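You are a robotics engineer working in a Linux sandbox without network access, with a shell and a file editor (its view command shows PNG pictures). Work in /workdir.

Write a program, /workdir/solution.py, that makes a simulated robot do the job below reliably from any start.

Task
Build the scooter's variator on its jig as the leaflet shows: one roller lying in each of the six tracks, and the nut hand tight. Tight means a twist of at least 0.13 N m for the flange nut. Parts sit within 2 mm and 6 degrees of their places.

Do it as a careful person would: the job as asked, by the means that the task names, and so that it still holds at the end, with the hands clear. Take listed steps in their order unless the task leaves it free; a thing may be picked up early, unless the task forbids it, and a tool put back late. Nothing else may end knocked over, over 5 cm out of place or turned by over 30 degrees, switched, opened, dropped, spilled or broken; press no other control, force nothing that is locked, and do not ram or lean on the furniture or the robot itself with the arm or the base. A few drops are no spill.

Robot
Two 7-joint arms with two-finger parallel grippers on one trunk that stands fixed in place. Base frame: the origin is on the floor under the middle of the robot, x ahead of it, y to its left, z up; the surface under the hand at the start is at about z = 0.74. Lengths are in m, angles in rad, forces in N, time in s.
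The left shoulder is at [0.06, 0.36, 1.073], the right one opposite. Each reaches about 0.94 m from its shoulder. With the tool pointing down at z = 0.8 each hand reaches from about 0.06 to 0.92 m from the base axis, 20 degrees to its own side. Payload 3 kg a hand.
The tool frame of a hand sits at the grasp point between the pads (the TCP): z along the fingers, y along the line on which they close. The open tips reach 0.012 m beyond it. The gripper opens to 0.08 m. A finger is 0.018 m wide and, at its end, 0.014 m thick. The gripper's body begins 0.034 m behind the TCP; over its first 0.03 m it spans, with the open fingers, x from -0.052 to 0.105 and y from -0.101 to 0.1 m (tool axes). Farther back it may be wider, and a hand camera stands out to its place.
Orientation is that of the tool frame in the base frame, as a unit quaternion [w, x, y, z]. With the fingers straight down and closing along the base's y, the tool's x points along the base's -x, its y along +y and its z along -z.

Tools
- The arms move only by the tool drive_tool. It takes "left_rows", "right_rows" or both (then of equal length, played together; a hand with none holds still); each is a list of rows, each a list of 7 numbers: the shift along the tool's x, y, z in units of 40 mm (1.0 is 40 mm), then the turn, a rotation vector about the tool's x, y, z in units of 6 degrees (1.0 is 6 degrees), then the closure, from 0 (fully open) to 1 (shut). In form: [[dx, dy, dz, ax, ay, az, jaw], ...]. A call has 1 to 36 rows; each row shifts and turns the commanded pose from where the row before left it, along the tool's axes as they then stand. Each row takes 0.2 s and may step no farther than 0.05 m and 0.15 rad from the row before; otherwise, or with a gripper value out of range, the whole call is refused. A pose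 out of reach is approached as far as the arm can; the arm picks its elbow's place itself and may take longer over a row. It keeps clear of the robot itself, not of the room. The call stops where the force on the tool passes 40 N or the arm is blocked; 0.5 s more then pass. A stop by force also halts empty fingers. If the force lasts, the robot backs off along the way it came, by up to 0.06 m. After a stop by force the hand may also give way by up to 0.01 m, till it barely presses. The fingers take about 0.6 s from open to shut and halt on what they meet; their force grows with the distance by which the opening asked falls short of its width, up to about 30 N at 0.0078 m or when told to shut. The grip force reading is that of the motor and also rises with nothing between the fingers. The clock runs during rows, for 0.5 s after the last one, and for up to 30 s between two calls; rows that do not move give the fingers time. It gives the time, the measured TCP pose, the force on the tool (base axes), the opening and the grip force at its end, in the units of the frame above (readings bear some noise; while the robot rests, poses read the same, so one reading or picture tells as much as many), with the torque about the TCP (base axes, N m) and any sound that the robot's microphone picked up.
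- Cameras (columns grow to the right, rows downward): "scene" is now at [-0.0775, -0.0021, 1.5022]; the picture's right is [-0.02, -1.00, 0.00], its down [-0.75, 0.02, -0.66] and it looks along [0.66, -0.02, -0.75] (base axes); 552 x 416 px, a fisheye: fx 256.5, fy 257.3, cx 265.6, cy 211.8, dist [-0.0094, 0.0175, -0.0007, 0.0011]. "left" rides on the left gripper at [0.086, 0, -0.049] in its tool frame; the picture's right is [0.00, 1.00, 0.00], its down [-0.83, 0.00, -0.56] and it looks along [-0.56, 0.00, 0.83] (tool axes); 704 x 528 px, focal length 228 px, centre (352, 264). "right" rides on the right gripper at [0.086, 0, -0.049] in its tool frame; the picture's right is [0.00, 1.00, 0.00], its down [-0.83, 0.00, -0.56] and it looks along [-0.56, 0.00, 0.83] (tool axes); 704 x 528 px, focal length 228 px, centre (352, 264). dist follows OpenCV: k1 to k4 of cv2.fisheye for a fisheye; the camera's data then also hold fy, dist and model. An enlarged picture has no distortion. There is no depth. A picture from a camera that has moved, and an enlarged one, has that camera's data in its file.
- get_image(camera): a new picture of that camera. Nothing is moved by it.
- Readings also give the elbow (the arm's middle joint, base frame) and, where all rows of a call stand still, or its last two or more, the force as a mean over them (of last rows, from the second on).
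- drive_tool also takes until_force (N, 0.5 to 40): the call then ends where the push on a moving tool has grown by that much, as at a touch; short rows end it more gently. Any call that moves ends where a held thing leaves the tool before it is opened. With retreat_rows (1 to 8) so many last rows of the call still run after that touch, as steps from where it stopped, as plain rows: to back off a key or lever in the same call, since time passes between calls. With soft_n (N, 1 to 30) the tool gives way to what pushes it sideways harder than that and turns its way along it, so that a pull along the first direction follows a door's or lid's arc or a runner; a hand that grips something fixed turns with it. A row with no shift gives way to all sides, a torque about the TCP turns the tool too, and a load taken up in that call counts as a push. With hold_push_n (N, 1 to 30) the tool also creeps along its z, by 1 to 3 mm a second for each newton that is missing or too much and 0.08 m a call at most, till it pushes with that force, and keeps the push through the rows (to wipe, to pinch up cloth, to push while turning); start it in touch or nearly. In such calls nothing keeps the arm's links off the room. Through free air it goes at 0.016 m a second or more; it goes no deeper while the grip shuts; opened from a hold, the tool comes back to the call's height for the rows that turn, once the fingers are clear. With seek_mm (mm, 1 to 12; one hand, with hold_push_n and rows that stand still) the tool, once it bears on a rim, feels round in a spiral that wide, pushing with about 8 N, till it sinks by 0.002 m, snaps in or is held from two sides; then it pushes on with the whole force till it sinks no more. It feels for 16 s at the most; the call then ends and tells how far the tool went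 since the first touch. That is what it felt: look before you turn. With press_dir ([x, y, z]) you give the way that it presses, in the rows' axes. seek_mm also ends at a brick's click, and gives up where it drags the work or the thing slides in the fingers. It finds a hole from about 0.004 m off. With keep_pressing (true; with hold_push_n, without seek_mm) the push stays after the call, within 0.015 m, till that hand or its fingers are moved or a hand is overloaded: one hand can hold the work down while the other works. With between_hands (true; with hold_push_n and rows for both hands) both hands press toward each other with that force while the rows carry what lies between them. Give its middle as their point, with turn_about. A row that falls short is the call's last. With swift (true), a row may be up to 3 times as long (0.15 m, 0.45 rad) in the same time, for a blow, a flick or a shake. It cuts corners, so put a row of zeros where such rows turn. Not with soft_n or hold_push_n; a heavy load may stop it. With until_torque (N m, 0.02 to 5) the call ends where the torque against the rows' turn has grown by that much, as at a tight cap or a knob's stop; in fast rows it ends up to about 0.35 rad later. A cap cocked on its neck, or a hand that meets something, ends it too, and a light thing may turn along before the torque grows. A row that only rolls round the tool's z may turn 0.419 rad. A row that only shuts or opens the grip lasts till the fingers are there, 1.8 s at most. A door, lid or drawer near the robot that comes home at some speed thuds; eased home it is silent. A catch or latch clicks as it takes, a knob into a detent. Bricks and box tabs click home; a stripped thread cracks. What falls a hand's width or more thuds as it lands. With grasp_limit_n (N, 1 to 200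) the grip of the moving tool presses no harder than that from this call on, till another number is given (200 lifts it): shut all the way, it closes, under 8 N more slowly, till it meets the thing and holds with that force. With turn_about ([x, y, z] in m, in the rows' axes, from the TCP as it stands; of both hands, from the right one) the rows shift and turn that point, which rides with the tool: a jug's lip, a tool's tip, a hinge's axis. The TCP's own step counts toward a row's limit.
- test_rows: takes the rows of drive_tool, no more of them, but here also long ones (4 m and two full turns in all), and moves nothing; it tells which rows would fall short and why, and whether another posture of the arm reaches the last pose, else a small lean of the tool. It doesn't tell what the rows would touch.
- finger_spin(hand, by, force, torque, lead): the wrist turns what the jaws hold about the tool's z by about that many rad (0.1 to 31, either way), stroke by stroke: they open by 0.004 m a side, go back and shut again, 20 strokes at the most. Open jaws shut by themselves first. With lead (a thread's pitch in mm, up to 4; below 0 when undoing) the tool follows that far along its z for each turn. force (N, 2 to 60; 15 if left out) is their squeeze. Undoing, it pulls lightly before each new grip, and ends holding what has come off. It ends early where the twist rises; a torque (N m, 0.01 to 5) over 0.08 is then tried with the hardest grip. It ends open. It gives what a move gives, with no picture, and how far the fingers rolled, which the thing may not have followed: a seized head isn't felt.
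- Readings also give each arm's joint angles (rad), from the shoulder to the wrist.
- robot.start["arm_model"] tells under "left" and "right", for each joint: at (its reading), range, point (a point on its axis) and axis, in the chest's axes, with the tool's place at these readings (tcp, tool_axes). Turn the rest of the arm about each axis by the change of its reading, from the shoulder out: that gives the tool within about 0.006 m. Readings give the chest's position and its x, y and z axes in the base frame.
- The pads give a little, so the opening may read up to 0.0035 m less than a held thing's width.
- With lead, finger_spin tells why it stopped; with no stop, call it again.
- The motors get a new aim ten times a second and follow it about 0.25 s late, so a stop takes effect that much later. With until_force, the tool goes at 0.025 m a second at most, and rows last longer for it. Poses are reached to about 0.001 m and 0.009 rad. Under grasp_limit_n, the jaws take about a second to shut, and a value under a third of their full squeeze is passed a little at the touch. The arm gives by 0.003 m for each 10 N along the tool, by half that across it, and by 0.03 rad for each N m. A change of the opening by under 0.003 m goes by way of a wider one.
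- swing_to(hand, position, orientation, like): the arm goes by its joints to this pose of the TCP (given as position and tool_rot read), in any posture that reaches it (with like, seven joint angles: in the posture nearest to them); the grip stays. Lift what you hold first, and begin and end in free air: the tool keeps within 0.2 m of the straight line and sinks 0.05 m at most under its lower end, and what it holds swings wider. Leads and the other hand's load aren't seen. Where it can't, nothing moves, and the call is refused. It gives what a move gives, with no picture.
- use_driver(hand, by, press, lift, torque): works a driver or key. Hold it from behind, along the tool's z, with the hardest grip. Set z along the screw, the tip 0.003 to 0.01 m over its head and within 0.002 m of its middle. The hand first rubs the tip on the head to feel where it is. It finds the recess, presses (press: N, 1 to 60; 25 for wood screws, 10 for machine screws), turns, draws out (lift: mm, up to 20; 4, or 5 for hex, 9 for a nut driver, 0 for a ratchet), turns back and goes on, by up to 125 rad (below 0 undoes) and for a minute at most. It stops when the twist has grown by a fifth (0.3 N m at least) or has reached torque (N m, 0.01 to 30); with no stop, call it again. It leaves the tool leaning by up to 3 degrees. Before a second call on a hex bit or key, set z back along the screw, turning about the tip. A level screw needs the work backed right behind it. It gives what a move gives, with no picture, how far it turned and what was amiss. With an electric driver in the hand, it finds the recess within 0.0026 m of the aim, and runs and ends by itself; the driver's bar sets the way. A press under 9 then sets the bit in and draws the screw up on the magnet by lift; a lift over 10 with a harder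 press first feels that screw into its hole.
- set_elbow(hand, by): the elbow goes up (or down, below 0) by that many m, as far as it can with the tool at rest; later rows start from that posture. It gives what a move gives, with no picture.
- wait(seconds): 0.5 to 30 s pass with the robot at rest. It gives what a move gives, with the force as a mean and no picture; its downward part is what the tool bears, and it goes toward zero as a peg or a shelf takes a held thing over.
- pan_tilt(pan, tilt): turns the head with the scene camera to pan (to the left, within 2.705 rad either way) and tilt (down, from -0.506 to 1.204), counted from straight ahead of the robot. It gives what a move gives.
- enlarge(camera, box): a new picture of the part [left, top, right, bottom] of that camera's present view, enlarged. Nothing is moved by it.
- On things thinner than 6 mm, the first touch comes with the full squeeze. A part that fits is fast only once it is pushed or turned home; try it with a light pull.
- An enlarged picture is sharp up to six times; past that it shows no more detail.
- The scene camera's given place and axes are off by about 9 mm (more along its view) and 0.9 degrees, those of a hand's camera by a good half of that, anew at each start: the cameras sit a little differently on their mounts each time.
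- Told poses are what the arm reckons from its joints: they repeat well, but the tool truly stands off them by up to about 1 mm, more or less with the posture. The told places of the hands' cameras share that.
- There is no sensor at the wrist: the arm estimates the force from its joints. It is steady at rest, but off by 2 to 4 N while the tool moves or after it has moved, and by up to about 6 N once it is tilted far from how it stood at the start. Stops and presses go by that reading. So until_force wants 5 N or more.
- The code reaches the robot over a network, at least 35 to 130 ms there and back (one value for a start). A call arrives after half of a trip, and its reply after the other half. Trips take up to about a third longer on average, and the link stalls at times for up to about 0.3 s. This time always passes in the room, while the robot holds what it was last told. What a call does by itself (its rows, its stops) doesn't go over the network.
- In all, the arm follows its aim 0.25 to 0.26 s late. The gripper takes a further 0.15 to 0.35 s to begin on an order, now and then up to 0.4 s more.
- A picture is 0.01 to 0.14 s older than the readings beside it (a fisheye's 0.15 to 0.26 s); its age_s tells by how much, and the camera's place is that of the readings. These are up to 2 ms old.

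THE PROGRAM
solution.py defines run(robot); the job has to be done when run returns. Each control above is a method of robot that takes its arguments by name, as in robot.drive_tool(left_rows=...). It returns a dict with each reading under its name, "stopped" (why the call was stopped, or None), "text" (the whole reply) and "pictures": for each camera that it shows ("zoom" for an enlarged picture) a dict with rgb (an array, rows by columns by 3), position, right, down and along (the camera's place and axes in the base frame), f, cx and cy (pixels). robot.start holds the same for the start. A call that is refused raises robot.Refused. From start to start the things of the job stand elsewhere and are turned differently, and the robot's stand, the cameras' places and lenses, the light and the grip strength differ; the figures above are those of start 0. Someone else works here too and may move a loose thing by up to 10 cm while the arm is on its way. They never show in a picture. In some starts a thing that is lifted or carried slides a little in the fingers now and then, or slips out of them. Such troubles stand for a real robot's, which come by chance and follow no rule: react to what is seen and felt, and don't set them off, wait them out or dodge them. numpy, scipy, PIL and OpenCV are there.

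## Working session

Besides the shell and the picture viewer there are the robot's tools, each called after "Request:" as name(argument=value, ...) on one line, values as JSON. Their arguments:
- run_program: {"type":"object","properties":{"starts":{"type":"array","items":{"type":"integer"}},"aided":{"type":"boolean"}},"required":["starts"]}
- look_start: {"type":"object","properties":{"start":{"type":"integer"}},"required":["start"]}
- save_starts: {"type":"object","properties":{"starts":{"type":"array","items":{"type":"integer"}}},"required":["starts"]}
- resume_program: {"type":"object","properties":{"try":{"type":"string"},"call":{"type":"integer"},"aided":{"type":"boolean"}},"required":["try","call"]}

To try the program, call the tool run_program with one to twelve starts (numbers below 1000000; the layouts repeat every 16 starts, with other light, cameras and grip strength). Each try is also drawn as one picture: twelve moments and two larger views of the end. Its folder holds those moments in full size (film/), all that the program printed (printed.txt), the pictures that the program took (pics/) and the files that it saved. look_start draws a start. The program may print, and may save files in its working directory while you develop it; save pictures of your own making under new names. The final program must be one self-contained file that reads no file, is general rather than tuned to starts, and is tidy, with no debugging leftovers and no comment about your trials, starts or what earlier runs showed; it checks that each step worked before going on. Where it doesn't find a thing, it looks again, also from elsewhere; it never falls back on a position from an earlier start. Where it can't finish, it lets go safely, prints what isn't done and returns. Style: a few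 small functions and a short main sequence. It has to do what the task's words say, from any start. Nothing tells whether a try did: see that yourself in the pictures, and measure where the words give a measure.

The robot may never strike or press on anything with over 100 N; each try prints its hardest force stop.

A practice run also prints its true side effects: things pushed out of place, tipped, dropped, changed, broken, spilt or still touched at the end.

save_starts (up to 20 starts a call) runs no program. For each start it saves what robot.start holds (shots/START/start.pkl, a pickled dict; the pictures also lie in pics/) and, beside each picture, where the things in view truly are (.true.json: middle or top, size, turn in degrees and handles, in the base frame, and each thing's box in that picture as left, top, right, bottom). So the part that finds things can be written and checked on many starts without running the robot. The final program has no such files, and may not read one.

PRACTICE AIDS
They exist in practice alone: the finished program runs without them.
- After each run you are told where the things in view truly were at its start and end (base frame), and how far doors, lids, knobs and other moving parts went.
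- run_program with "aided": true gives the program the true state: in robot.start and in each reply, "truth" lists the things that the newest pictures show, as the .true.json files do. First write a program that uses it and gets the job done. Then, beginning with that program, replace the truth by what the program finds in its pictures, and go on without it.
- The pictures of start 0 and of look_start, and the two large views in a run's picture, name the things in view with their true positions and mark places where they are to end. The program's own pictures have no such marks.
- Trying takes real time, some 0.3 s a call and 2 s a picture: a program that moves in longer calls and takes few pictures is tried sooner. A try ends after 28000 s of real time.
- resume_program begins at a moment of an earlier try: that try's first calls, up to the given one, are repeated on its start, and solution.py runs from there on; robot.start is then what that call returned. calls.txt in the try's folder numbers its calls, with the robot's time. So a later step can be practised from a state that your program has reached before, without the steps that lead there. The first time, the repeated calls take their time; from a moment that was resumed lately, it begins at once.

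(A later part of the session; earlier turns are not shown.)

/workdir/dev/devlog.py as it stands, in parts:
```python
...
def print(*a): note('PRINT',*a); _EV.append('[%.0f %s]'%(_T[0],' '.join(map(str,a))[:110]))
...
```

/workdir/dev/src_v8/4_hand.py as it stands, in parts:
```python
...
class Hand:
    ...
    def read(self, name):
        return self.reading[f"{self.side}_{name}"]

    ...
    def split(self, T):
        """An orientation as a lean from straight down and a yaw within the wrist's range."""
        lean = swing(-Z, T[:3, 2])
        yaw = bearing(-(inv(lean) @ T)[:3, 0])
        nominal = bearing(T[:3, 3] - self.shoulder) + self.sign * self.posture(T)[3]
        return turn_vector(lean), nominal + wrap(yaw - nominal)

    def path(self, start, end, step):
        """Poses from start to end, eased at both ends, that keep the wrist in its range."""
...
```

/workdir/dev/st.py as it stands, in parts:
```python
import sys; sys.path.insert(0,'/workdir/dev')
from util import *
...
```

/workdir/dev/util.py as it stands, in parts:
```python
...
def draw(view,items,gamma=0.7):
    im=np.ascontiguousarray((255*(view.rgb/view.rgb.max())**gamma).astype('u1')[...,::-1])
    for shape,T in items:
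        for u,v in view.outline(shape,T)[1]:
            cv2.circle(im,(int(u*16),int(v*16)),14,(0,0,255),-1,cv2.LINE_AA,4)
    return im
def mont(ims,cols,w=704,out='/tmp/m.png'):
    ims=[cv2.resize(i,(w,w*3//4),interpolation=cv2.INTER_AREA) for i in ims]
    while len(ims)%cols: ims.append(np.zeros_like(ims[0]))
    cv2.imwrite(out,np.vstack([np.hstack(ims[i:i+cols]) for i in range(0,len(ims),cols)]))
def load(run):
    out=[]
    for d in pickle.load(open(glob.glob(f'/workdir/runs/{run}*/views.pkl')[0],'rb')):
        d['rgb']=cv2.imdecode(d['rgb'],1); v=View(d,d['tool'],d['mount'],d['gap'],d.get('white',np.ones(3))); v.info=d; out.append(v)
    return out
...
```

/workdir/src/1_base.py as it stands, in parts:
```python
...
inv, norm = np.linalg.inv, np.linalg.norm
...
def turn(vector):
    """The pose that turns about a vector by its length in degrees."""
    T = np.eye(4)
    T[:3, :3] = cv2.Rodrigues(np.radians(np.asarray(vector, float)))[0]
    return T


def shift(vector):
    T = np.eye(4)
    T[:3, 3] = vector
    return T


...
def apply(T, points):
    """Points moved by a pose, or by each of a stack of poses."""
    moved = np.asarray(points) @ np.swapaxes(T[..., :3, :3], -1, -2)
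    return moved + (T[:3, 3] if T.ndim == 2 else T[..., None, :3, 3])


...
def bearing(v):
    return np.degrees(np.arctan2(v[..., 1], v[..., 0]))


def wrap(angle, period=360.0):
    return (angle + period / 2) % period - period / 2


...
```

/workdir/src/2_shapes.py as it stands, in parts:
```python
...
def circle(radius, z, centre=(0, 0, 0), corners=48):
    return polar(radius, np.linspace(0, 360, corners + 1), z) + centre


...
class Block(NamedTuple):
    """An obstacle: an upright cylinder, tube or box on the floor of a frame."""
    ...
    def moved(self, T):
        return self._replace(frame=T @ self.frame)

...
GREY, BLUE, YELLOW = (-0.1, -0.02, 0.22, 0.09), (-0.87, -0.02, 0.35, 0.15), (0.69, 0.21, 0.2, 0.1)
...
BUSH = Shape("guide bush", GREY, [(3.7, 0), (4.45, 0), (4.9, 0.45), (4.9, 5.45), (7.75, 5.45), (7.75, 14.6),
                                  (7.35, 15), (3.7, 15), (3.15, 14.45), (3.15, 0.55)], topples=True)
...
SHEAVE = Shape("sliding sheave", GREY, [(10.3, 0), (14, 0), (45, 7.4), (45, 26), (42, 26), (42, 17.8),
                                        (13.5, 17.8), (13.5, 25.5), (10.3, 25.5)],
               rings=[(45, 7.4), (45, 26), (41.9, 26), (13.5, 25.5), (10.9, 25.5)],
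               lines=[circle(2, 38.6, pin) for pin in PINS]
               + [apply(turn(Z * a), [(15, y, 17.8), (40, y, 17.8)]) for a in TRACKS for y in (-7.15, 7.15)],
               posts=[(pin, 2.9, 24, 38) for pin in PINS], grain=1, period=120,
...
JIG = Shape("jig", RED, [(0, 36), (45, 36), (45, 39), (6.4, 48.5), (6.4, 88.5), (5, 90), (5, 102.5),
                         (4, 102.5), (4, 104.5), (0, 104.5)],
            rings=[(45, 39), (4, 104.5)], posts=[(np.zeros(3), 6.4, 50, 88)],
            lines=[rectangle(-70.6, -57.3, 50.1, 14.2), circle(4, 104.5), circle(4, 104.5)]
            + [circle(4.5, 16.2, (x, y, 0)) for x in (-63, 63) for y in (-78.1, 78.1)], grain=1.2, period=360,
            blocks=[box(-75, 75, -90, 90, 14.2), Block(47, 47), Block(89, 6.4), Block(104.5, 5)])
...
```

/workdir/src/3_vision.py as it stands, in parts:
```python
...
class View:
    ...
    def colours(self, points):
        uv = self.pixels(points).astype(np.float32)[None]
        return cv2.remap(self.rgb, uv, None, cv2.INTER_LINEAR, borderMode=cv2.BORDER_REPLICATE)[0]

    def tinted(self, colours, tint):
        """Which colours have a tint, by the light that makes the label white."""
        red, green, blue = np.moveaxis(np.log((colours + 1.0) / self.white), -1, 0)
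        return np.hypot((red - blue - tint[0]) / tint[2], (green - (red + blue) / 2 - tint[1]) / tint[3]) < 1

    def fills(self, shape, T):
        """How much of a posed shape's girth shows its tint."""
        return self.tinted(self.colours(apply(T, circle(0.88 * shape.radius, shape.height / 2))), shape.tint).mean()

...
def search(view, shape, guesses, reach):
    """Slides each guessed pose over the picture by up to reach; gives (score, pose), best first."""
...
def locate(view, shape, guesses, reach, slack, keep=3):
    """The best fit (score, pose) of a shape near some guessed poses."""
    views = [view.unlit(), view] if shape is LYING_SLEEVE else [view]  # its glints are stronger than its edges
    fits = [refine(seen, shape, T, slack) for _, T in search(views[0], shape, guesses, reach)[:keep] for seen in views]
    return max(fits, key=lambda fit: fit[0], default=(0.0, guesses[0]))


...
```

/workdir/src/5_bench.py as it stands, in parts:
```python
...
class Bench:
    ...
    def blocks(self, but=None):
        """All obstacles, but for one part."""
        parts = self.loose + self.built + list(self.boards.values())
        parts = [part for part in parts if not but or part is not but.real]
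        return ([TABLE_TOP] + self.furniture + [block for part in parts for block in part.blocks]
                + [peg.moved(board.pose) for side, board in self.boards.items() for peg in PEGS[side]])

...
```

```bash
cd /workdir && python3 - <<'EOF'
import re,glob,numpy as np,collections
D=collections.defaultdict(list)
nom={'dark shim':787,'steel sleeve':789,'sliding sheave':789.2,'ramp plate':816.4,'bright washer':829.2,'flange nut':839,'guide bush':814}
for f in sorted(glob.glob('runs/04[1-5]_*/log.txt')):
    for l in open(f):
        m=re.search(r'fit check_seat \d+ (\w+ \w+) (\S+) \[(.*?)\]',l)
        if m and float(m[2])>.4: D[m[1]].append((float(m[3].split()[2])-nom[m[1]],float(m[2]),f[5:17]))
for k,v in D.items():
    z=np.array([a for a,_,_ in v]); s=np.array([a for _,a,_ in v])
    print(k,len(v),'z',np.percentile(z,[0,10,50,90]).round(1),np.sort(z)[-6:].round(1),'score',np.sort(s)[:5],np.median(s))
EOF
echo == 185; awk '$1+0>=255 && $1+0<=305' runs/045_start185/log.txt | grep -v -E "travel<(view|scan|insp)|retire" | sed -E 's/ Mz .* m-?[0-9]+ / /' | cut -c1-170
```

```text
dark shim 38 z [-0.2 -0.1  0.2  0.4] [0.4 0.4 0.5 0.5 0.5 0.5] score [0.56 0.59 0.61 0.61 0.62] 0.69
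steel sleeve 37 z [-0.5 -0.4 -0.1  0.1] [0.  0.1 0.1 0.1 0.1 0.2] score [0.58 0.59 0.6  0.63 0.63] 0.75
sliding sheave 37 z [-0.2 -0.   0.1  0.3] [0.2 0.3 0.3 0.3 0.4 0.4] score [0.76 0.78 0.8  0.8  0.81] 0.84
ramp plate 35 z [-0.2 -0.1  0.2  0.4] [0.3 0.4 0.4 0.5 0.5 0.6] score [0.64 0.69 0.71 0.72 0.73] 0.76
guide bush 111 z [-1.1  0.3  1.4  2.1] [ 5.9  6.9  7.3  7.5  7.6 12.4] score [0.41 0.45 0.47 0.48 0.5 ] 0.72
bright washer 38 z [-0.3 -0.1  0.2  0.7] [0.5 0.5 1.1 2.  2.1 2.2] score [0.52 0.57 0.58 0.59 0.6 ] 0.68
flange nut 34 z [-0.3 -0.2  0.2  0.4] [0.4 0.4 0.4 0.5 0.5 0.6] score [0.57 0.58 0.6  0.61 0.63] 0.72
== 185
 257.6 c136      r travel<carry<lay_roller 41 [849.5 -12.9 849.5] err [-0.31  0.32 -0.71] 0.1 gap 11.8 F [ 0.3  0.9 -0.4]  
 257.6 c137    look 47 right regard [842.91 -14.44 832.79] 16.40
 257.6 c137    fit regard 47 roller 0.55 [841.31  -8.17 832.3 ] ax[ 0.22 -0.98  0.01] yaw 12.9
 257.6 c137    fit regard 47 roller 0.53 [841.81  -7.97 833.27] ax[ 0.22 -0.98  0.  ] yaw 12.8
 257.6 c137    fit regard 47 roller 0.55 [841.04  -8.23 831.78] ax[ 0.22 -0.98  0.01] yaw 12.8
 257.6 c137    fit regard 47 roller 0.55 [841.31  -8.17 832.3 ] ax[ 0.22 -0.98  0.01] yaw 12.9
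 257.6 c137    held True [-12.1    0.04  13.46] change [0.   0.04 0.06] [-0.77 -0.    0.28]
 257.6 c138    look 48 right lay_roller [865.01  -9.67 812.  ] 52
 257.6 c138    fit refit 48 sliding sheave 0.83 [865.79 -10.15 789.24] ax[-0. -0.  1.] yaw 163.1
 258.9 c139      r move<lay_roller<build_in 2 [849.1 -14.3 842.8] err [ 0.59 -0.12  0.35] 0.1 gap 11.8 F [-1.2  0.6  1.7]  
 261.0 c140      r feel<lay_roller<build_in 6 [850.2 -13.2 830.2] err [-0.36  0.5   1.75] 0.1 gap 11.8 F [-1.6  1.3  0.9] STOP stopped in row 6 (right hand): the force on
 262.1 c141      r move<lay_roller<build_in 3 [846.9 -15.3 850.6] err [-0.45 -0.85  0.15] 0.1 gap 11.8 F [-0.8 -0.1  1.8]  
 262.1 c142    look 49 right lay_roller [865.01  -9.67 812.  ] 52
 262.1 c142    fit refit 49 sliding sheave 0.83 [865.69  -9.98 789.51] ax[-0. -0.  1.] yaw 163.2
 263.3 c143      r move<lay_roller<build_in 2 [848.2 -14.1 842.5] err [-0.26  0.19 -0.21] 0.1 gap 11.8 F [-1.3 -0.1 -0.6]  
 265.1 c144      r feel<lay_roller<build_in 6 [850.2 -13.1 832.9] err [-0.31  0.71  4.19] 0.2 gap 11.8 F [-0.4  1.8  0.9] STOP stopped in row 6 (right hand): the force on
 266.3 c145      r move<lay_roller<build_in 3 [847.6 -14.3 851.1] err [0.3  0.26 0.39] 0.2 gap 11.8 F [-0.7  1.9 -2. ]  
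 266.3 c146    look 50 right lay_roller [865.01  -9.67 812.  ] 52
 266.3 c146    fit refit 50 sliding sheave 0.83 [865.67 -10.06 789.55] ax[-0. -0.  1.] yaw 163.1
 267.4 c147      r move<lay_roller<build_in 2 [848.9 -15.3 842.6] err [ 0.27  0.   -0.14] 0.2 gap 11.8 F [-1.   0.8  2. ]  
 269.0 c148      r feel<lay_roller<build_in 6 [849.9 -14.1 836.4] err [-0.77  0.73  7.66] 0.1 gap 11.8 F [-1.2  1.4 -0.3] STOP stopped in row 5 (right hand): the force on
 270.2 c149      r move<lay_roller<build_in 3 [847.4 -15.3 850.2] err [-0.06  0.28 -0.54] 0.1 gap 11.8 F [-0.8  1.7  0.6]  
 270.2 c150    look 51 right lay_roller [865.01  -9.67 812.  ] 52
 270.2 c150    fit refit 51 sliding sheave 0.85 [865.77 -10.03 789.39] ax[-0. -0.  1.] yaw 163.1
 271.3 c151      r move<lay_roller<build_in 2 [848.4 -13.8 842.5] err [-0.01  0.31 -0.06] 0.2 gap 11.8 F [0.  1.4 0.8]  
 273.1 c152      r feel<lay_roller<build_in 6 [850.3 -13.  830.4] err [-0.16  0.63  1.84] 0.2 gap 11.8 F [-2.9  0.4  4. ]  
 274.4 c153      r move<lay_roller<build_in 4 [847.1 -14.3 850.2] err [-0.14  0.08 -0.36] 0.2 gap 11.8 F [-0.8  0.5 -1.3]  
 274.4 c154    look 52 right lay_roller [865.01  -9.67 812.  ] 52
 274.4 c154    fit refit 52 sliding sheave 0.84 [865.84  -9.99 789.38] ax[-0. -0.  1.] yaw 163.2
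 275.6 c155      r move<lay_roller<build_in 2 [849.1 -14.7 842.5] err [ 0.46  0.04 -0.05] 0.3 gap 11.8 F [-0.1 -0.8  0.5]  
 277.2 c156      r feel<lay_roller<build_in 6 [849.8 -14.  836.2] err [-0.89  0.26  7.65] 0.3 gap 11.8 F [-2.7  2.1  2.5] STOP stopped in row 5 (right hand): the force on
 278.3 c157      r move<lay_roller<build_in 3 [847.3 -14.9 850.3] err [-0.17  0.11 -0.25] 0.1 gap 11.8 F [-0.9  0.4  0.6]  
 278.3 c158    look 53 right lay_roller [865.01  -9.67 812.  ] 52
 278.3 c158    fit refit 53 sliding sheave 0.83 [865.91 -10.03 789.4 ] ax[-0. -0.  1.] yaw 163.2
 279.5 c159      r move<lay_roller<build_in 2 [849.  -14.5 842.8] err [0.33 0.16 0.23] 0.2 gap 11.8 F [-0.2 -1.1  1.4]  
 281.2 c160      r feel<lay_roller<build_in 6 [849.6 -13.6 835.2] err [-1.12  0.59  6.63] 0.2 gap 11.8 F [-1.7  3.3 -0.3] STOP stopped in row 6 (right hand): the force on
 282.3 c161      r move<lay_roller<build_in 3 [847.5 -15.3 851.2] err [-0.   -0.37  0.63] 0.2 gap 11.8 F [-0.3  1.  -0.4]  
 282.3 c162    look 54 right lay_roller [865.01  -9.67 812.  ] 52
 282.3 c162    fit refit 54 sliding sheave 0.84 [865.85 -10.01 789.49] ax[-0. -0.  1.] yaw 163.2
 283.5 c163      r move<lay_roller<build_in 2 [848.3 -15.6 842.7] err [-0.5  -0.17  0.05] 0.2 gap 11.8 F [ 0.4 -0.8  1.7]  
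 285.0 c164      r feel<lay_roller<build_in 6 [850.2 -14.9 837.2] err [-0.65  0.06  8.55] 0.2 gap 11.8 F [-0.2  1.2  1.3] STOP stopped in row 5 (right hand): the force on
 286.2 c165      r move<lay_roller<build_in 3 [847.7 -15.5 850.3] err [ 0.06  0.21 -0.35] 0.2 gap 11.8 F [-0.7 -0.3 -1.1]  
 286.2 c166    look 55 right lay_roller [865.01  -9.67 812.  ] 52
 286.2 c166    fit refit 55 sliding sheave 0.85 [865.86 -10.01 789.6 ] ax[-0. -0.  1.] yaw 163.2
 287.3 c167      r move<lay_roller<build_in 2 [848.4 -14.  842.7] err [-0.04 -0.17 -0.07] 0.1 gap 11.8 F [0.9 0.5 1.1]  
 289.3 c168      r feel<lay_roller<build_in 6 [850.1 -13.  831.1] err [-0.38  0.35  2.33] 0.2 gap 11.8 F [-1.2  0.9  1. ] STOP stopped in row 6 (right hand): the force on
 290.4 c169      r move<lay_roller<build_in 3 [847.2 -13.6 850.7] err [-0.07  0.5  -0.07] 0.2 gap 11.8 F [-0.9  0.   1.2]  
 290.4 c170    look 56 right lay_roller [865.01  -9.67 812.  ] 52
 290.4 c170    fit refit 56 sliding sheave 0.84 [865.85  -9.92 789.44] ax[-0. -0.  1.] yaw 163.0
 291.6 c171      r move<lay_roller<build_in 2 [849.5 -16.  842.6] err [ 0.63 -0.37 -0.01] 0.1 gap 11.8 F [-0.6  0.7  1. ]  
 293.1 c172      r feel<lay_roller<build_in 6 [849.8 -15.1 837.2] err [-1.11  0.05  8.59] 0.1 gap 11.8 F [-1.4  0.5  2.5] STOP stopped in row 5 (right hand): the force on
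 294.3 c173      r move<lay_roller<build_in 3 [847.7 -16.1 849.5] err [-0.   -0.2  -1.11] 0.1 gap 11.8 F [ 0.2  1.2 -0.3]  
 294.3 c174    look 57 right lay_roller [865.01  -9.67 812.  ] 52
 294.3 c174    fit refit 57 sliding sheave 0.84 [865.95 -10.24 789.47] ax[-0. -0.  1.] yaw 163.0
 295.5 c175      r move<lay_roller<build_in 2 [848.4 -13.6 842.2] err [ 0.05 -0.25 -0.43] 0.2 gap 11.8 F [0.2 0.3 0.4]  
 297.2 c176      r feel<lay_roller<build_in 6 [850.1 -13.1 835.6] err [-0.3  -0.23  6.97] 0.2 gap 11.8 F [ 0.8 -0.6  0.3] STOP stopped in row 6 (right hand): the force on
 298.3 c177      r move<lay_roller<build_in 3 [847.3 -13.5 850.6] err [ 0.12  0.12 -0.03] 0.3 gap 11.8 F [-0.1  1.3  0.4]  
 298.3 c177  PRINT Setback: the roller does not go into its track.
```

```bash
cd /workdir && python3 - <<'EOF'
import re,glob,numpy as np,collections
C=collections.Counter(); per={}
for f in sorted(glob.glob('runs/04[1-5]_*/log.txt')):
    n=0; out=[]
    for l in open(f):
        if 'feel<lay_roller' in l: n+=1
        elif ('PICK' in l) and n: out.append(n); C[n]+=1; n=0
    if max(out,default=0)>1: print(f[5:17],out)
print(sorted(C.items()))
EOF
echo == 180; awk '$1+0>=735 && $1+0<=1000' runs/045_start180/log.txt | grep -v -E "travel<(view|scan|insp)|retire|look |refit|fit regard|find_stray|STATE" | sed -E 's/ Mz .* m-?[0-9]+ / /' | cut -c1-180 | head -70
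```

```text
041_start128 [1, 2, 2, 1, 1, 1]
041_start129 [1, 1, 2, 2, 1, 1]
041_start130 [1, 1, 5, 1, 1, 10, 1]
041_start131 [1, 1, 1, 1, 2, 1]
041_start133 [1, 1, 1, 1, 4, 1]
041_start134 [2, 3, 1, 1, 1, 3]
041_start136 [1, 1, 1, 1, 3, 2]
041_start138 [1, 1, 2, 1, 1, 1]
041_start139 [2, 1, 1, 1, 1, 1]
042_start140 [1, 4, 1, 1, 1, 1]
042_start141 [1, 4, 3, 3, 2, 1]
042_start143 [3, 1, 1, 1, 1, 1]
042_start145 [1, 1, 1, 2, 3, 1]
042_start148 [2, 1, 1, 1, 1, 1]
042_start156 [1, 1, 1, 3, 7, 3]
042_start157 [1, 1, 1, 2, 1, 1]
042_start159 [1, 2, 1, 2, 1, 1]
044_start170 [1, 1, 1, 1, 1, 2]
045_start172 [2, 1, 1, 1, 1, 1]
045_start174 [2, 2, 2, 2, 1, 1]
045_start175 [1, 1, 2, 1]
045_start177 [1, 1, 2, 1, 1, 1]
045_start179 [2, 1, 3, 1, 2, 1]
045_start181 [1, 2, 1, 1, 1, 1]
045_start182 [1, 1, 2, 1, 1, 1]
045_start185 [1, 10, 4, 10, 2, 2, 1, 2]
045_start186 [1, 1, 1, 1, 3, 2]
[(1, 171), (2, 31), (3, 11), (4, 4), (5, 1), (7, 1), (10, 3)]
== 180
 736.2 c362    fit check_seat 94 guide bush 0.78 [802.99   8.51 813.51] ax[-0.01 -0.03  1.  ] yaw -108.5
 736.2 c362    fit check_seat 94 guide bush 0.47 [845.57  45.88 821.3 ] ax[ 0.   -0.01  1.  ] yaw -108.3
 736.2 c362  CHECK guide bush True missing 1 [([-22.4, 24.3, 82.2], 1.0), ([-12.1, -31.9, 81.0], 1.0)] strays [('guide bush', [845.6, 45.8, 828.8])]
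 736.2 c362  CHOOSE cpu 0.13 ('left', np.float64(7.1), array([845.58,  45.82, 828.8 ]), False)
 736.2 c362  inspect guide bush 1.00 [845.57  45.88 821.3 ] ax[ 0.   -0.01  1.  ] yaw -108.3 moved [0. 0. 0.]
 736.2 c362  PICK guide bush left cost 7.13 w 15.50 lean 30 tip 30 -> lean 30 tip 30 goal [847.26  46.72 814.15] ax[-0. -0.  1.] yaw 176.7 held [-7.57  0.   12.82] gz 81.6
 751.1 c365      l travel<pick<pick 36 [846.3  46.6 879.1] err [0.58 1.24 0.43] 0.1 gap 22.6 F [ 0.2  0.7 -1.5]  
 753.2 c366      l feel<pick<pick 8 [846.3  45.5 843.7] err [ 0.57 -0.14  0.03] 0.1 gap 22.6 F [-0.9  0.7 -0.7]  
 754.2 c367      l set_gap<pick<pick 1 [846.3  45.5 843.8] err [ 0.57 -0.14  0.13] 0.1 gap 0.0 F [-0.5  0.9 -1.2]  
 755.3 c368      l set_gap<pick<pick 1 [846.3  45.5 843.8] err [ 0.57 -0.14  0.13] 0.1 gap 22.0 F [-0.5  0.9 -0.1]  
 755.3 c368  PRINT Setback: the fingers missed the guide bush.
 756.3 c369      l set_gap<let_go<clear_hands 1 [846.3  45.5 843.8] err [0. 0. 0.] 0.0 gap 29.0 F [-0.4  0.6 -0.1]  
 757.6 c370      l let_go<clear_hands<recover 4 [846.2  45.8 888.6] err [-0.1  0.3 -0.2] 0.0 gap 29.0 F [ 0.   0.2 -3.1]  
 766.0 c373  scan 5.33 cpu 0.60 [('nut', 0.67, 610, -12, 747)]
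 777.0 c377    fit check_seat 97 guide bush 0.48 [845.86  46.09 821.57] ax[-0. -0.  1.] yaw -108.3
 777.0 c377  CHECK guide bush False missing 1 [([-22.2, 24.6, 82.4], 1.0), ([-11.8, -31.6, 81.1], 1.0)] strays [('guide bush', [845.8, 46.1, 829.1])]
 777.0 c377  CHOOSE cpu 0.11 ('left', np.float64(7.6), array([845.85,  46.08, 829.07]), False)
 777.0 c377  inspect guide bush 1.00 [845.86  46.09 821.57] ax[-0. -0.  1.] yaw -108.3 moved [0. 0. 0.]
 777.0 c377  PICK guide bush left cost 7.46 w 15.50 lean 30 tip 30 -> lean 30 tip 30 goal [847.46  47.07 814.21] ax[-0. -0.  1.] yaw 176.7 held [-7.57  0.   12.82] gz 81.7
 792.5 c380      l travel<pick<pick 36 [847.   47.  878.2] err [ 1.01  1.05 -0.74] 0.4 gap 22.6 F [-0.3  0.1 -1.5]  
 794.5 c381      l feel<pick<pick 7 [846.8  46.4 843.5] err [ 0.81  0.4  -0.44] 0.3 gap 22.6 F [ 0.1 -0.1  0.1]  
 795.6 c382      l set_gap<pick<pick 1 [846.8  46.4 843.4] err [ 0.81  0.4  -0.54] 0.3 gap 0.0 F [0.1 0.2 0.4]  
 796.8 c383      l set_gap<pick<pick 1 [846.8  46.4 843.4] err [ 0.81  0.4  -0.54] 0.3 gap 22.0 F [ 0.2  0.6 -0.3]  
 796.8 c383  PRINT Setback: the fingers missed the guide bush.
 798.1 c384      l set_gap<let_go<clear_hands 1 [846.8  46.4 843.4] err [0. 0. 0.] 0.0 gap 29.0 F [ 0.1  0.4 -0.4]  
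 799.5 c385      l let_go<clear_hands<recover 4 [847.   46.3 888.4] err [ 0.2 -0.1 -0. ] 0.0 gap 29.0 F [-0.7  0.4 -2.5]  
 807.9 c388  scan 6.23 cpu 0.56 [('nut', 0.68, 610, -12, 747)]
 810.8 c390    fit check_seat 100 guide bush 0.28 [845.58  47.44 821.53] ax[-0.01 -0.01  1.  ] yaw -108.4
 810.8 c390  CHECK guide bush False missing 1 [([-22.6, 24.4, 82.2], 1.0), ([-12.3, -31.8, 81.0], 1.0)] strays []
 810.8 c390  bring cpu 0.76
 810.8 c390  CHOOSE cpu 1.83 ('right', np.float64(55.3), array([ 595.49, -256.8 ,  747.57]), True)
 825.6 c394  inspect guide bush 0.70 [ 595.56 -256.32  755.81] ax[-0. -0. -1.] yaw 0.7 moved [0.07 0.47 0.74]
 825.6 c394  PICK guide bush right cost 15.04 w 15.50 lean 45 tip 45 -> lean 27 tip -27 goal [667.85  40.11 752.38] ax[ 0.95  0.   -0.31] yaw 180.0 held [-2.35  0.    7.85] gz 10.1
 828.1 c395      r travel<pick<pick 6 [ 596.1 -252.1  790.4] err [-0.42  0.45 -0.14] 0.2 gap 22.4 F [-0.9 -0.4  0.1]  
 830.1 c396      r feel<pick<pick 7 [ 596.4 -252.   756.4] err [-0.13  0.55  0.86] 0.3 gap 22.4 F [-1.5  1.2  0.1]  
 831.3 c397      r set_gap<pick<pick 1 [ 596.4 -252.1  756.3] err [-0.13  0.45  0.76] 0.2 gap 13.2 F [-0.6  1.2  0.5]  
 832.6 c398      r move<pick<pick 4 [ 596.1 -251.8  775.6] err [-0.42  0.75  0.06] 0.2 gap 13.2 F [-0.8  2.8 -2.5]  
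 837.8 c399      r travel<carry<set_down 23 [669.   40.2 782.5] err [0.27 0.09 0.86] 0.6 gap 13.2 F [-0.9  0.4 -0.4]  
 837.8 c400    held True [ 1.51 -0.31 11.78] change [ 4.1  -0.31  3.1 ] [ 0.17 -1.06  0.04]
 840.1 c401      r feel<set_down<fetch 6 [670.6  39.7 760.9] err [-0.58 -0.68  0.57] 0.5 gap 13.2 F [-2.3  0.9  2.7] STOP stopped in row 6 (right hand): the force on the tool chang
 841.2 c402      r set_gap<let_go<set_down 1 [670.6  39.7 760.9] err [-0.52 -0.68 -0.06] 0.3 gap 20.4 F [-1.9  1.7 -0.9]  
 842.6 c403      r let_go<set_down<fetch 4 [670.6  40.3 806. ] err [-0.52 -0.08  0.04] 0.3 gap 20.4 F [-1.7  0.7 -3.9]  
 842.6 c403  CHOOSE cpu 5.86 ('left', np.float64(25.5), array([674.98,  40.11, 747.75]), True)
 859.5 c407  inspect guide bush 0.63 [662.8   37.73 747.56] ax[1.   0.02 0.05] yaw 1.0 moved [-4.7  -2.25  0.19]
 859.5 c407  PICK guide bush left cost 1.70 w 15.50 lean 3 tip -3 -> lean 0 tip -0 goal [678.76  16.6  748.25] ax[-0.5  -0.87  0.  ] yaw -120.0 held [4.5 0.  7.5] gz 8.2
 861.7 c408      l travel<pick<pick 5 [673.6  38.2 791.1] err [-0.81  0.31  0.46] 0.3 gap 22.0 F [-1.1  0.4 -0.2]  
 863.9 c409      l feel<pick<pick 8 [674.4  38.4 755.5] err [-0.01  0.51 -0.14] 0.3 gap 22.0 F [-2.   0.7 -0.5]  
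 865.0 c410      l set_gap<pick<pick 1 [674.3  38.4 755.5] err [-0.11  0.51 -0.14] 0.3 gap 13.8 F [-1.7  0.  -1.5]  
 866.4 c411      l move<pick<pick 4 [674.2  38.3 775.5] err [-0.21  0.41 -0.14] 0.3 gap 13.8 F [-0.6  0.1 -1.7]  
 872.6 c412      l travel<carry<set_down 28 [672.8   5.9 780.8] err [-0.01 -0.35  0.2 ] 0.4 gap 13.8 F [-0.8 -0.9 -0.8]  
 872.6 c413    held True [ 4.05 -0.16  7.35] change [-0.34 -0.16 -0.01] [0.07 2.16 0.11]
 874.7 c414      l feel<set_down<fetch 7 [673.7   6.7 754.8] err [ 0.44 -0.01  0.07] 0.2 gap 13.6 F [-2.  -0.7  0.7]  
 875.9 c415      l set_gap<let_go<set_down 1 [672.6   7.2 754.9] err [-0.66  0.49  0.17] 0.2 gap 20.6 F [-1.  -0.3  0. ]  
 877.2 c416      l let_go<set_down<fetch 4 [673.4   7.4 799.6] err [ 0.14  0.69 -0.13] 0.2 gap 20.6 F [-0.8 -0.1 -3.2]  
 877.2 c416  CHOOSE cpu 5.99 ('left', np.float64(20.7), array([675.01,  10.11, 747.75]), False)
 886.1 c418  inspect guide bush 0.71 [679.01  16.49 747.88] ax[-0.5  -0.86  0.  ] yaw -120.2 moved [ 0.23 -0.1   0.15]
 886.1 c418  PICK guide bush left cost 19.94 w 15.50 lean 45 tip 45 -> lean 45 tip -45 goal [847.06  46.87 814.11] ax[-0. -0.  1.] yaw 11.7 held [-1.41  0.   10.59] gz 81.6
 888.2 c419      l travel<pick<pick 6 [671.6   5.1 791.4] err [-0.4   0.72  0.01] 0.3 gap 22.6 F [-0.6 -0.3 -2.2]  
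 890.4 c420      l feel<pick<pick 8 [672.7   4.4 755.9] err [ 0.7   0.02 -0.49] 0.4 gap 22.6 F [-0.5 -0.4 -0.8]  
 891.4 c421      l set_gap<pick<pick 1 [672.7   4.2 756.4] err [ 0.7  -0.18  0.01] 0.3 gap 14.4 F [-0.3 -0.6 -2.6]  
 892.7 c422      l move<pick<pick 4 [672.3   4.1 776.1] err [ 0.3  -0.28 -0.29] 0.3 gap 14.4 F [-0.9  0.  -4.1]  
 899.2 c423      l travel<carry<plug_bush 29 [838.8  45.7 875. ] err [ 0.07  0.63 -0.36] 0.1 gap 14.4 F [-0.3  0.9 -3.5]  
 899.2 c424    held True [-0.9  -0.06 10.11] change [ 0.66 -0.06 -0.34] [ 0.46  0.49 -0.48]
 900.3 c425      l move<lower<plug_bush 2 [839.6  45.  875.4] err [ 0.22 -0.19  0.27] 0.3 gap 14.4 F [-0.1  0.  -1.8]  
 903.1 c426      l feel<lower<plug_bush 11 [839.7  45.4 834.8] err [ 0.32  0.21 -0.22] 0.2 gap 14.4 F [-0.3  0.9 -2.6]  
 903.1 c426  LOWERED [0. 0. 0.]
 904.0 c427      l move<lower<plug_bush 2 [840.7  44.7 834.9] err [ 0.48  0.22 -0.12] 0.3 gap 14.4 F [-0.7 -0.1 -1.5]  
 905.4 c428      l feel<lower<plug_bush 3 [840.6  44.4 832.2] err [ 0.38 -0.08  6.18] 0.3 gap 14.4 F [ 1.2  2.  -0.1] STOP stopped in row 3 (left hand): the force on the tool chang
 911.3 c429      l press<lower<plug_bush 2 [840.4  44.5 832. ] err [-0.04 -0.08 -0.2 ] 1.0 gap 13.8 F [ 1.1  0.6 -0.6] STOP stopped in row 2 (left hand): it sank and bears again, o
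 912.2 c430      l move<lower<plug_bush 2 [840.6  44.7 835. ] err [ 0.2  0.2 -1. ] 0.2 gap 13.8 F [ 0.4  0.3 -3. ]  
```

```bash
cd /workdir && python3 - <<'EOF'
import re,glob,numpy as np,collections
v=[]
for f in sorted(glob.glob('runs/04[1-5]_*/log.txt')+glob.glob('runs/036*/log.txt')):
    for l in open(f):
        m=re.search(r'fit check_seat (\d+) guide bush (\S+) \[(.*?)\]',l)
        if m: v.append((float(m[2]),round(float(m[3].split()[2])-814,1),f[5:17],m[1]))
print([x for x in sorted(v) if 0.38<x[0]<0.62]); print([x for x in sorted(v) if x[0]>=0.62 and x[1]>2.6]); print(np.histogram([x[0] for x in v],np.arange(0,1,.05))[0])
EOF
awk '$1+0>=905 && $1+0<=1040' runs/045_start180/log.txt | grep -v -E "travel<(view|scan|insp)|retire|look |fit regard|find_stray|STATE" | sed -E 's/ Mz .* m-?[0-9]+ / /' | cut -c1-220 | head -80
```

```text
[(0.4, 5.4, '041_start131', '90'), (0.41, 7.5, '041_start132', '107'), (0.45, 12.4, '042_start141', '115'), (0.47, 7.3, '045_start180', '94'), (0.48, 7.6, '045_start180', '97'), (0.5, 5.9, '041_start129', '98'), (0.52, 6.9, '041_start129', '101'), (0.59, 0.4, '041_start139', '83'), (0.6, 1.9, '042_start149', '82'), (0.6, 2.1, '041_start129', '103'), (0.61, 2.0, '036_start124', '196')]
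[(0.7, 2.8, '041_start136', '80'), (0.73, 2.8, '045_start174', '81')]
[ 0 14 47 22 28 16  4  2  2  3  2  3  7 31 36 33 13  0  0]
 905.4 c428      l feel<lower<plug_bush 3 [840.6  44.4 832.2] err [ 0.38 -0.08  6.18] 0.3 gap 14.4 F [ 1.2  2.  -0.1] STOP stopped in row 3 (left hand): the force on the tool changed by as much as was asked; the commande
 911.3 c429      l press<lower<plug_bush 2 [840.4  44.5 832. ] err [-0.04 -0.08 -0.2 ] 1.0 gap 13.8 F [ 1.1  0.6 -0.6] STOP stopped in row 2 (left hand): it sank and bears again, or is held from two sides; the commanded 
 912.2 c430      l move<lower<plug_bush 2 [840.6  44.7 835. ] err [ 0.2  0.2 -1. ] 0.2 gap 13.8 F [ 0.4  0.3 -3. ]  
 912.2 c431    held False [-0.9  -0.06 10.11] change [0. 0. 0.] [ 0. -0.  0.]
 913.3 c432      l move<lower<plug_bush 2 [840.9  44.6 835.6] err [-0.3  -0.08  0.25] 0.2 gap 13.8 F [ 0.7 -0.1 -1.8]  
 914.4 c433      l feel<lower<plug_bush 3 [841.3  44.2 831.5] err [ 0.1  -0.48  5.48] 0.3 gap 13.8 F [-2.8  1.9  6.5]  
 919.9 c434      l press<lower<plug_bush 2 [840.5  45.1 832. ] err [-0.7   0.42  5.98] 0.9 gap 13.6 F [ 1.4  0.  -1.1] STOP stopped in row 2 (left hand): it sank and bears again, or is held from two sides; the commanded 
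 920.9 c435      l move<lower<plug_bush 2 [840.4  45.2 835.2] err [-0.1  0.1 -0.8] 0.1 gap 13.6 F [-1.3  0.9 -3.2]  
 920.9 c436    held False [-0.9  -0.06 10.11] change [0. 0. 0.] [ 0. -0.  0.]
 922.0 c437      l move<lower<plug_bush 2 [839.8  45.1 835.4] err [ 0.56  0.82 -0.08] 0.3 gap 13.6 F [ 3.3  0.9 -2.7]  
 923.5 c438      l feel<lower<plug_bush 3 [840.2  44.  833.1] err [ 0.96 -0.28  7.08] 0.4 gap 13.6 F [ 1.1  1.  -2. ] STOP stopped in row 3 (left hand): the force on the tool changed by as much as was asked; the commande
 932.1 c439      l press<lower<plug_bush 2 [840.7  44.8 831.9] err [ 1.19  0.12 -1.19] 0.8 gap 13.6 F [ 1.2  1.  -0.6] STOP stopped in row 2 (left hand): it sank and bears again, or is held from two sides; the commanded 
 933.1 c440      l move<lower<plug_bush 2 [840.6  44.9 835.2] err [-0.1  0.1 -0.7] 0.1 gap 13.6 F [-0.1  0.4 -3.5]  
 933.1 c441    held False [-0.9  -0.06 10.11] change [0. 0. 0.] [ 0. -0.  0.]
 934.1 c442      l move<lower<plug_bush 2 [839.9  44.9 835.5] err [-0.12 -0.56  0.05] 0.4 gap 13.6 F [-0.2  1.  -1.7]  
 935.3 c443      l feel<lower<plug_bush 3 [840.4  44.9 832.5] err [ 0.38 -0.56  6.48] 0.3 gap 13.6 F [-1.5  0.8  7.4]  
 943.7 c444      l press<lower<plug_bush 2 [840.6  45.2 832.2] err [ 0.58 -0.26  6.18] 0.7 gap 13.6 F [ 0.8 -1.1  0.1] STOP stopped in row 2 (left hand): it sank and bears again, or is held from two sides; the commanded 
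 944.6 c445      l move<lower<plug_bush 2 [840.7  45.4 834.6] err [ 0.1  0.2 -1.6] 0.2 gap 13.6 F [ 1.2  0.1 -3.8]  
 944.6 c446    held False [-0.9  -0.06 10.11] change [0. 0. 0.] [ 0. -0.  0.]
 945.7 c447      l move<lower<plug_bush 2 [840.4  43.2 836. ] err [-0.02 -0.3   0.84] 0.3 gap 13.6 F [ 0.3  1.6 -1.5]  
 946.8 c448      l feel<lower<plug_bush 3 [840.8  43.2 832.6] err [ 0.38 -0.3   6.58] 0.6 gap 13.6 F [-0.6  0.9  6.9]  
 952.6 c449      l press<lower<plug_bush 2 [842.2  43.4 831.7] err [ 1.78 -0.1   5.68] 1.1 gap 13.6 F [-2.2  1.1  0.9] STOP stopped in row 2 (left hand): it sank and bears again, or is held from two sides; the commanded 
 953.5 c450      l move<lower<plug_bush 2 [842.1  43.3 834.8] err [-0.1 -0.1 -0.9] 0.1 gap 13.6 F [-0.4 -0.5 -2.6]  
 953.5 c451    held False [-0.9  -0.06 10.11] change [0. 0. 0.] [ 0. -0.  0.]
 953.5 c451  PRINT Setback: the guide bush does not go down.
 960.5 c452      l travel<carry<set_down 31 [672.6 -10.1 781.5] err [0.81 0.41 0.43] 0.1 gap 13.6 F [-0.9  0.7 -2. ]  
 960.5 c453    held True [-0.1  -0.16  9.36] change [ 0.8  -0.1  -0.75] [-0.32  2.48  0.43]
 962.6 c454      l feel<set_down<put_away 7 [672.6 -10.2 754.9] err [0.56 0.17 0.65] 0.2 gap 13.6 F [ 2.3 -0.1  0.3]  
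 963.7 c455      l set_gap<let_go<set_down 1 [672.1 -10.4 754.8] err [ 0.06 -0.03  0.55] 0.2 gap 20.8 F [-1.1  1.6  1.9]  
 965.1 c456      l let_go<set_down<put_away 4 [671.7 -10.3 798.9] err [-0.34  0.07 -0.35] 0.2 gap 20.6 F [-0.3  0.4 -4. ]  
 977.0 c461  scan -30.11 cpu 0.94 [('bush', 0.76, 676, -6, 748), ('nut', 0.58, 610, -12, 747)]
 980.5 c463    fit refit 115 ramp plate 0.76 [815.2   40.58 816.57] ax[-0.  0.  1.] yaw -111.6
 980.5 c463    fit refit 115 sliding sheave 0.74 [816.03  40.21 789.34] ax[-0. -0.  1.] yaw -112.3
 980.5 c463    fit check_seat 115 guide bush 0.36 [846.45  44.63 819.02] ax[0.01 0.   1.  ] yaw -112.3
 980.5 c463  CHECK guide bush False missing 1 [([-19.6, 25.9, 82.3], 1.0), ([-13.2, -30.9, 81.1], 1.0)] strays []
 994.1 c466      l travel<turn_sheave<bring_seat_near 21 [793.6  66.4 860.3] err [-0.47 -0.82  1.66] 0.4 gap 22.6 F [0.3 0.5 0.3]  
 996.0 c467      l feel<turn_sheave<bring_seat_near 7 [793.9  66.7 834.2] err [-0.17 -0.52  0.56] 0.4 gap 22.6 F [-1.8 -0.3  0.9]  
 997.2 c468      l set_gap<turn_sheave<bring_seat_near 1 [794.   66.7 834.2] err [-0.07 -0.52  0.56] 0.4 gap 15.0 F [-2.5 -0.1  1.5]  
 999.4 c469      l turn_sheave<bring_seat_near<build_in 8 [784.   53.2 834.1] err [ 0.27 -0.42  0.49] 0.4 gap 15.0 F [-1.1  0.5 -1.5]  
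1000.5 c470      l set_gap<let_go<turn_sheave 1 [784.   53.3 834.1] err [ 0.09 -0.05  0.17] 0.2 gap 22.0 F [-0.4  1.  -0.9]  
1001.9 c471      l let_go<turn_sheave<bring_seat_near 4 [784.   53.3 878.7] err [ 0.09 -0.05 -0.23] 0.2 gap 22.0 F [-0.7  0.9 -2.2]  
1008.7 c473    fit refit 116 ramp plate 0.74 [814.9   40.2  816.68] ax[-0.  0.  1.] yaw -83.4
1008.7 c473    fit refit 116 sliding sheave 0.92 [814.99  39.59 789.62] ax[-0.  0.  1.] yaw -84.1
1008.7 c473  TURNED 30.00 now -84.11
1008.7 c473  bring cpu 2.80
1008.7 c473  CHOOSE cpu 5.47 ('left', np.float64(24.3), array([675.84,  -6.03, 747.85]), True)
1019.4 c475  inspect guide bush 0.74 [679.54   0.36 747.89] ax[-0.5  -0.87  0.  ] yaw -119.9 moved [-0.04 -0.11  0.06]
1019.4 c475  PICK guide bush left cost 13.26 w 15.50 lean 45 tip 45 -> lean 31 tip -30 goal [675.04 -32.95 741.65] ax[-0.   -0.26  0.97] yaw -74.5 held [ 0.  0. 12.] gz 8.9
1021.8 c476      l travel<pick<pick 6 [671.6 -13.1 791.6] err [0.02 0.42 0.19] 0.2 gap 22.0 F [-1.1  1.  -1.3]  
1023.9 c477      l feel<pick<pick 8 [672.1 -13.9 756.6] err [ 0.52 -0.38  0.19] 0.2 gap 22.0 F [-0.1 -0.5 -1.6]  
1025.1 c478      l set_gap<pick<pick 1 [672.1 -13.9 756.6] err [ 0.52 -0.38  0.19] 0.2 gap 13.6 F [-0.6  0.  -1.6]  
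1026.4 c479      l move<pick<pick 4 [671.7 -13.9 776.9] err [ 0.12 -0.38  0.49] 0.2 gap 13.6 F [-0.1 -0.5 -3.4]  
1031.2 c480      l travel<carry<set_down 21 [672.6 -29.  784. ] err [-0.2   0.06 -0.31] 0.3 gap 13.6 F [-0.3  1.   1. ]  
1031.2 c481    held True [-0.   -0.19 12.55] change [ 0.09 -0.19  0.36] [ 0.15  0.05 -0.1 ]
1033.3 c482      l feel<set_down<fetch 7 [673.2 -28.  759.3] err [0.3  0.91 0.63] 0.2 gap 13.6 F [-1.5  1.5  2.8]  
1034.5 c483      l set_gap<let_go<set_down 1 [673.3 -28.  758.1] err [ 0.4   0.91 -0.57] 0.2 gap 20.6 F [-1.3  0.7  0.3]  
1035.8 c484      l let_go<set_down<fetch 4 [672.8 -28.3 803.5] err [-0.1   0.61 -0.17] 0.2 gap 20.6 F [ 0.4  0.7 -1.6]  
1035.8 c484  CHOOSE cpu 0.54 ('left', np.float64(5.7), array([675.04, -34.89, 747.5 ]), False)
1039.7 c486  inspect guide bush 0.75 [675.04 -30.89 740.72] ax[0. 0. 1.] yaw -0.2 moved [0.01 4.02 0.72]
1039.7 c486  PICK guide bush left cost 6.07 w 15.50 lean 20 tip 20 -> lean 20 tip 20 goal [841.71  58.94 814.44] ax[-0.  0.  1.] yaw -174.1 held [-0.66  0.   14.8 ] gz 81.9
```

```bash
cd /workdir && export OMP_NUM_THREADS=1 && cat > /tmp/b.py <<'EOF'
import sys,re,copy; sys.path.insert(0,'/workdir/dev')
from util import *
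ims=[]
for run,k in [('041_start129',98),('041_start129',101),('045_start180',94),('045_start180',97),('042_start141',115),('041_start139',83)]:
    v=load(run)[k]; f=[(s,T) for n,s,T in v.info['fits'] if n=='guide bush' and s>.42]
    s,T=max(f,key=lambda x:x[1][2,3])
    c=v.colours(apply(T,circle(5.5,15))); 
    im=draw(v,[(BUSH,T)]); cv2.putText(im,f'{run} {k} {s:.2f} fill {v.fills(BUSH,T):.2f}',(5,22),0,.8,(0,255,255),2); ims.append(im)
    print(run,k,s,v.fills(BUSH,T),v.tinted(c,GREY).mean(),np.median(c,axis=0)/v.white)
mont(ims,3,600)
EOF
python3 /tmp/b.py
```

```text
041_start129 98 0.9148058613300719 0.2857142857142857 0.30612244897959184 [0.68 0.59 0.37]
041_start129 101 0.8979069733175523 0.30612244897959184 0.32653061224489793 [0.68 0.61 0.37]
045_start180 94 0.47104393176507514 0.3469387755102041 0.6122448979591837 [0.41 0.46 0.46]
045_start180 97 0.663445658885383 0.2653061224489796 0.20408163265306123 [0.54 0.42 0.24]
042_start141 115 0.446937537763313 0.2857142857142857 0.32653061224489793 [0.49 0.66 0.6 ]
041_start139 83 0.5933789578060241 0.9795918367346939 1.0 [0.96 0.97 0.96]
```

View /tmp/m.png

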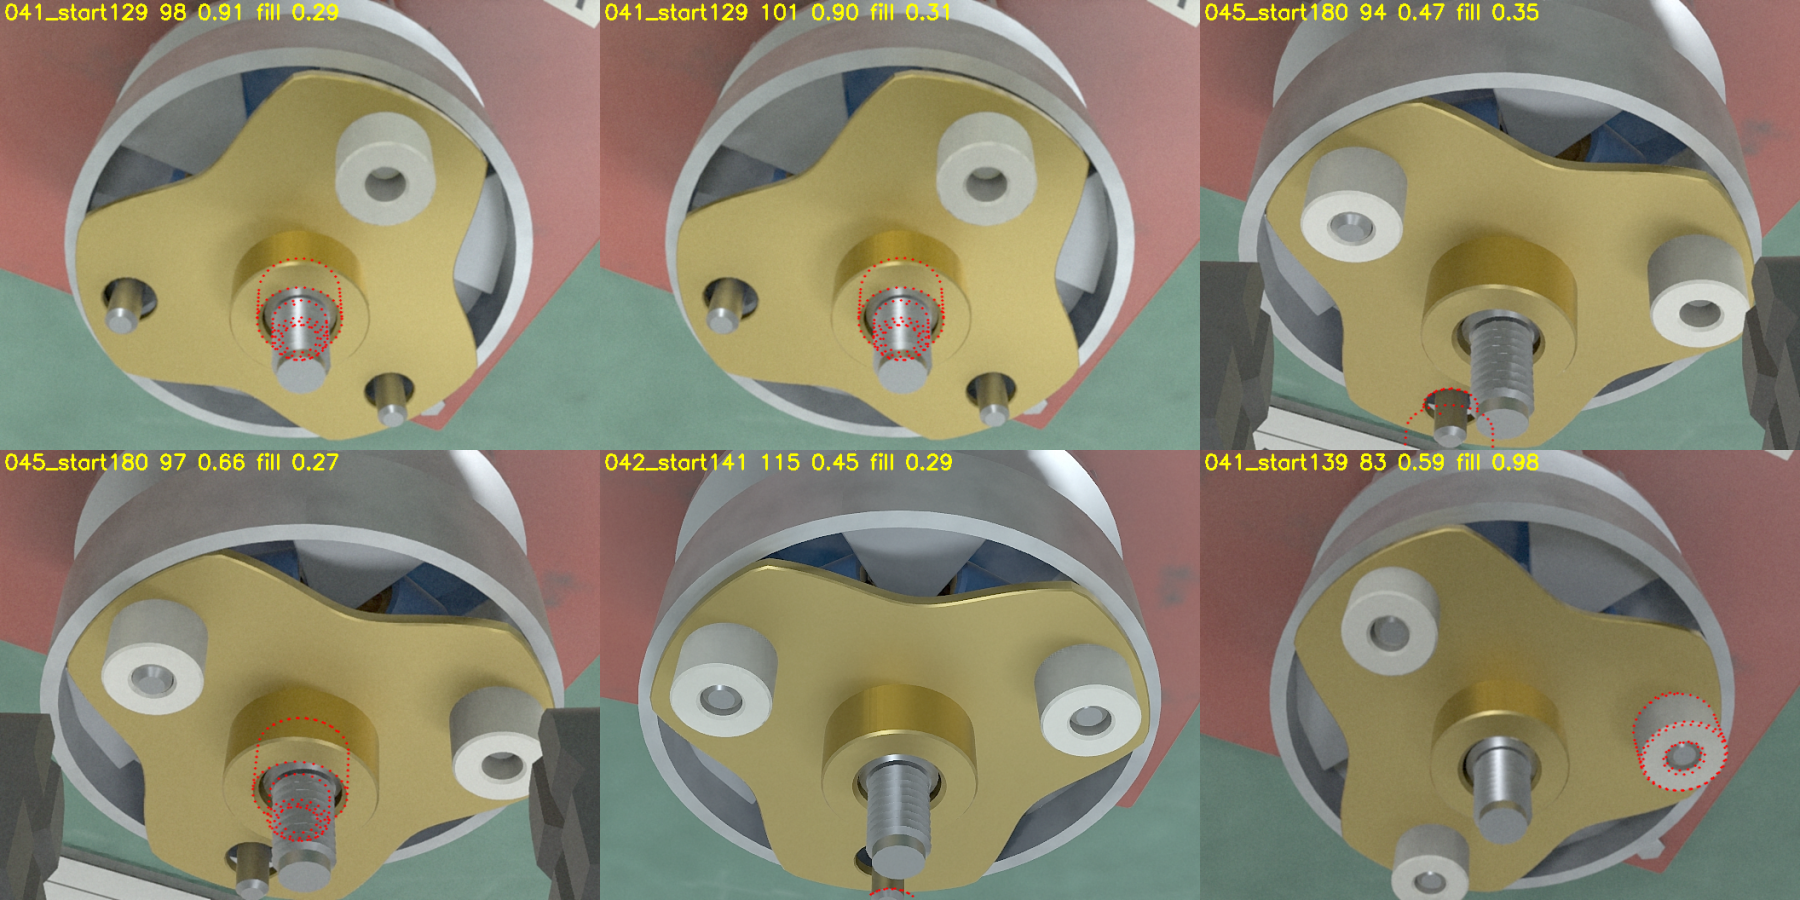

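```bash
cd /workdir && export OMP_NUM_THREADS=1 && cat > /tmp/b.py <<'EOF'
import sys,re,copy; sys.path.insert(0,'/workdir/dev')
from util import *
rows=[]; diffs=[]
for d in sorted(glob.glob('/workdir/runs/04[125]_*')):
    run=d.split('/')[-1]; V=None; L=open(d+'/log.txt').read()
    V=load(run)
    for m in re.finditer(r'fit check_seat (\d+) guide bush (\S+) \[(.*?)\]',L):
        v=V[int(m[1])]; p=np.array(m[3].split(),float)
        T=min((T for n,s,T in v.info['fits'] if n=='guide bush'),key=lambda T:norm(T[:3,3]-p))
        rows.append((float(m[2]),v.fills(BUSH,T),p[2]-814))
    m=re.search(r'mount .* jig \[(.*?)\] .* yaw (\S+)',L); p=np.array(m[1].split(),float); p[2]=740; jig=shift(p)@turn(Z*float(m[2]))
    for v in V:
        f={n:(s,T) for n,s,T in v.info['fits'][:2]}
        if v.info['by']=='view_work' and list(f)==['ramp plate','sliding sheave'] and len(diffs)<400 and np.random.rand()<.4:
            out=[]
            for blk in (Block(2,42.5),Block(5,42.5,frame=shift(Z*-3))):
                v.screens=[b.moved(jig) for b in JIG.blocks[1:]]+[b.moved(f['ramp plate'][1]) for b in (Block(12.7,12.8),blk)]
                out.append(locate(v,SHEAVE,[f['sliding sheave'][1]@turn(Z*a) for a in (-4,0,4)],1,(0.5,0.5,0.3,0.3,0.3,3)))
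            diffs.append((out[0][0],out[1][0],*(out[1][1]-out[0][1])[:3,3],wrap(bearing(out[1][1][:3,0])-bearing(out[0][1][:3,0]))))
r=np.array(rows); t=r[r[:,0]>.49]; print('true',len(t),np.sort(t[:,1])[:12]); t=r[(r[:,0]<=.49)&(r[:,0]>.3)]; print('false',len(t),t[np.argsort(-t[:,1])][:8])
d=np.array(diffs); print(len(d),d.mean(0),d.std(0),np.abs(d).max(0),d[:,:2].min(0))
EOF
time python3 /tmp/b.py
```

```text
true 104 [0.41 0.43 0.47 0.49 0.51 0.55 0.59 0.63 0.65 0.65 0.67 0.69]
false 11 [[ 0.31  1.   20.76]
 [ 0.48  0.37  7.57]
 [ 0.47  0.35  7.3 ]
 [ 0.36  0.33  5.02]
 [ 0.45  0.29 12.43]
 [ 0.4   0.29  5.44]
 [ 0.38  0.29  4.99]
 [ 0.31  0.27 14.71]]
58 [0.76 0.77 0.   0.   0.   0.16] [0.06 0.06 0.   0.   0.   1.2 ] [0.89 0.89 0.01 0.01 0.01 9.25] [0.62 0.58]
real	0m34.333s
user	0m32.323s
sys	0m1.891s
```

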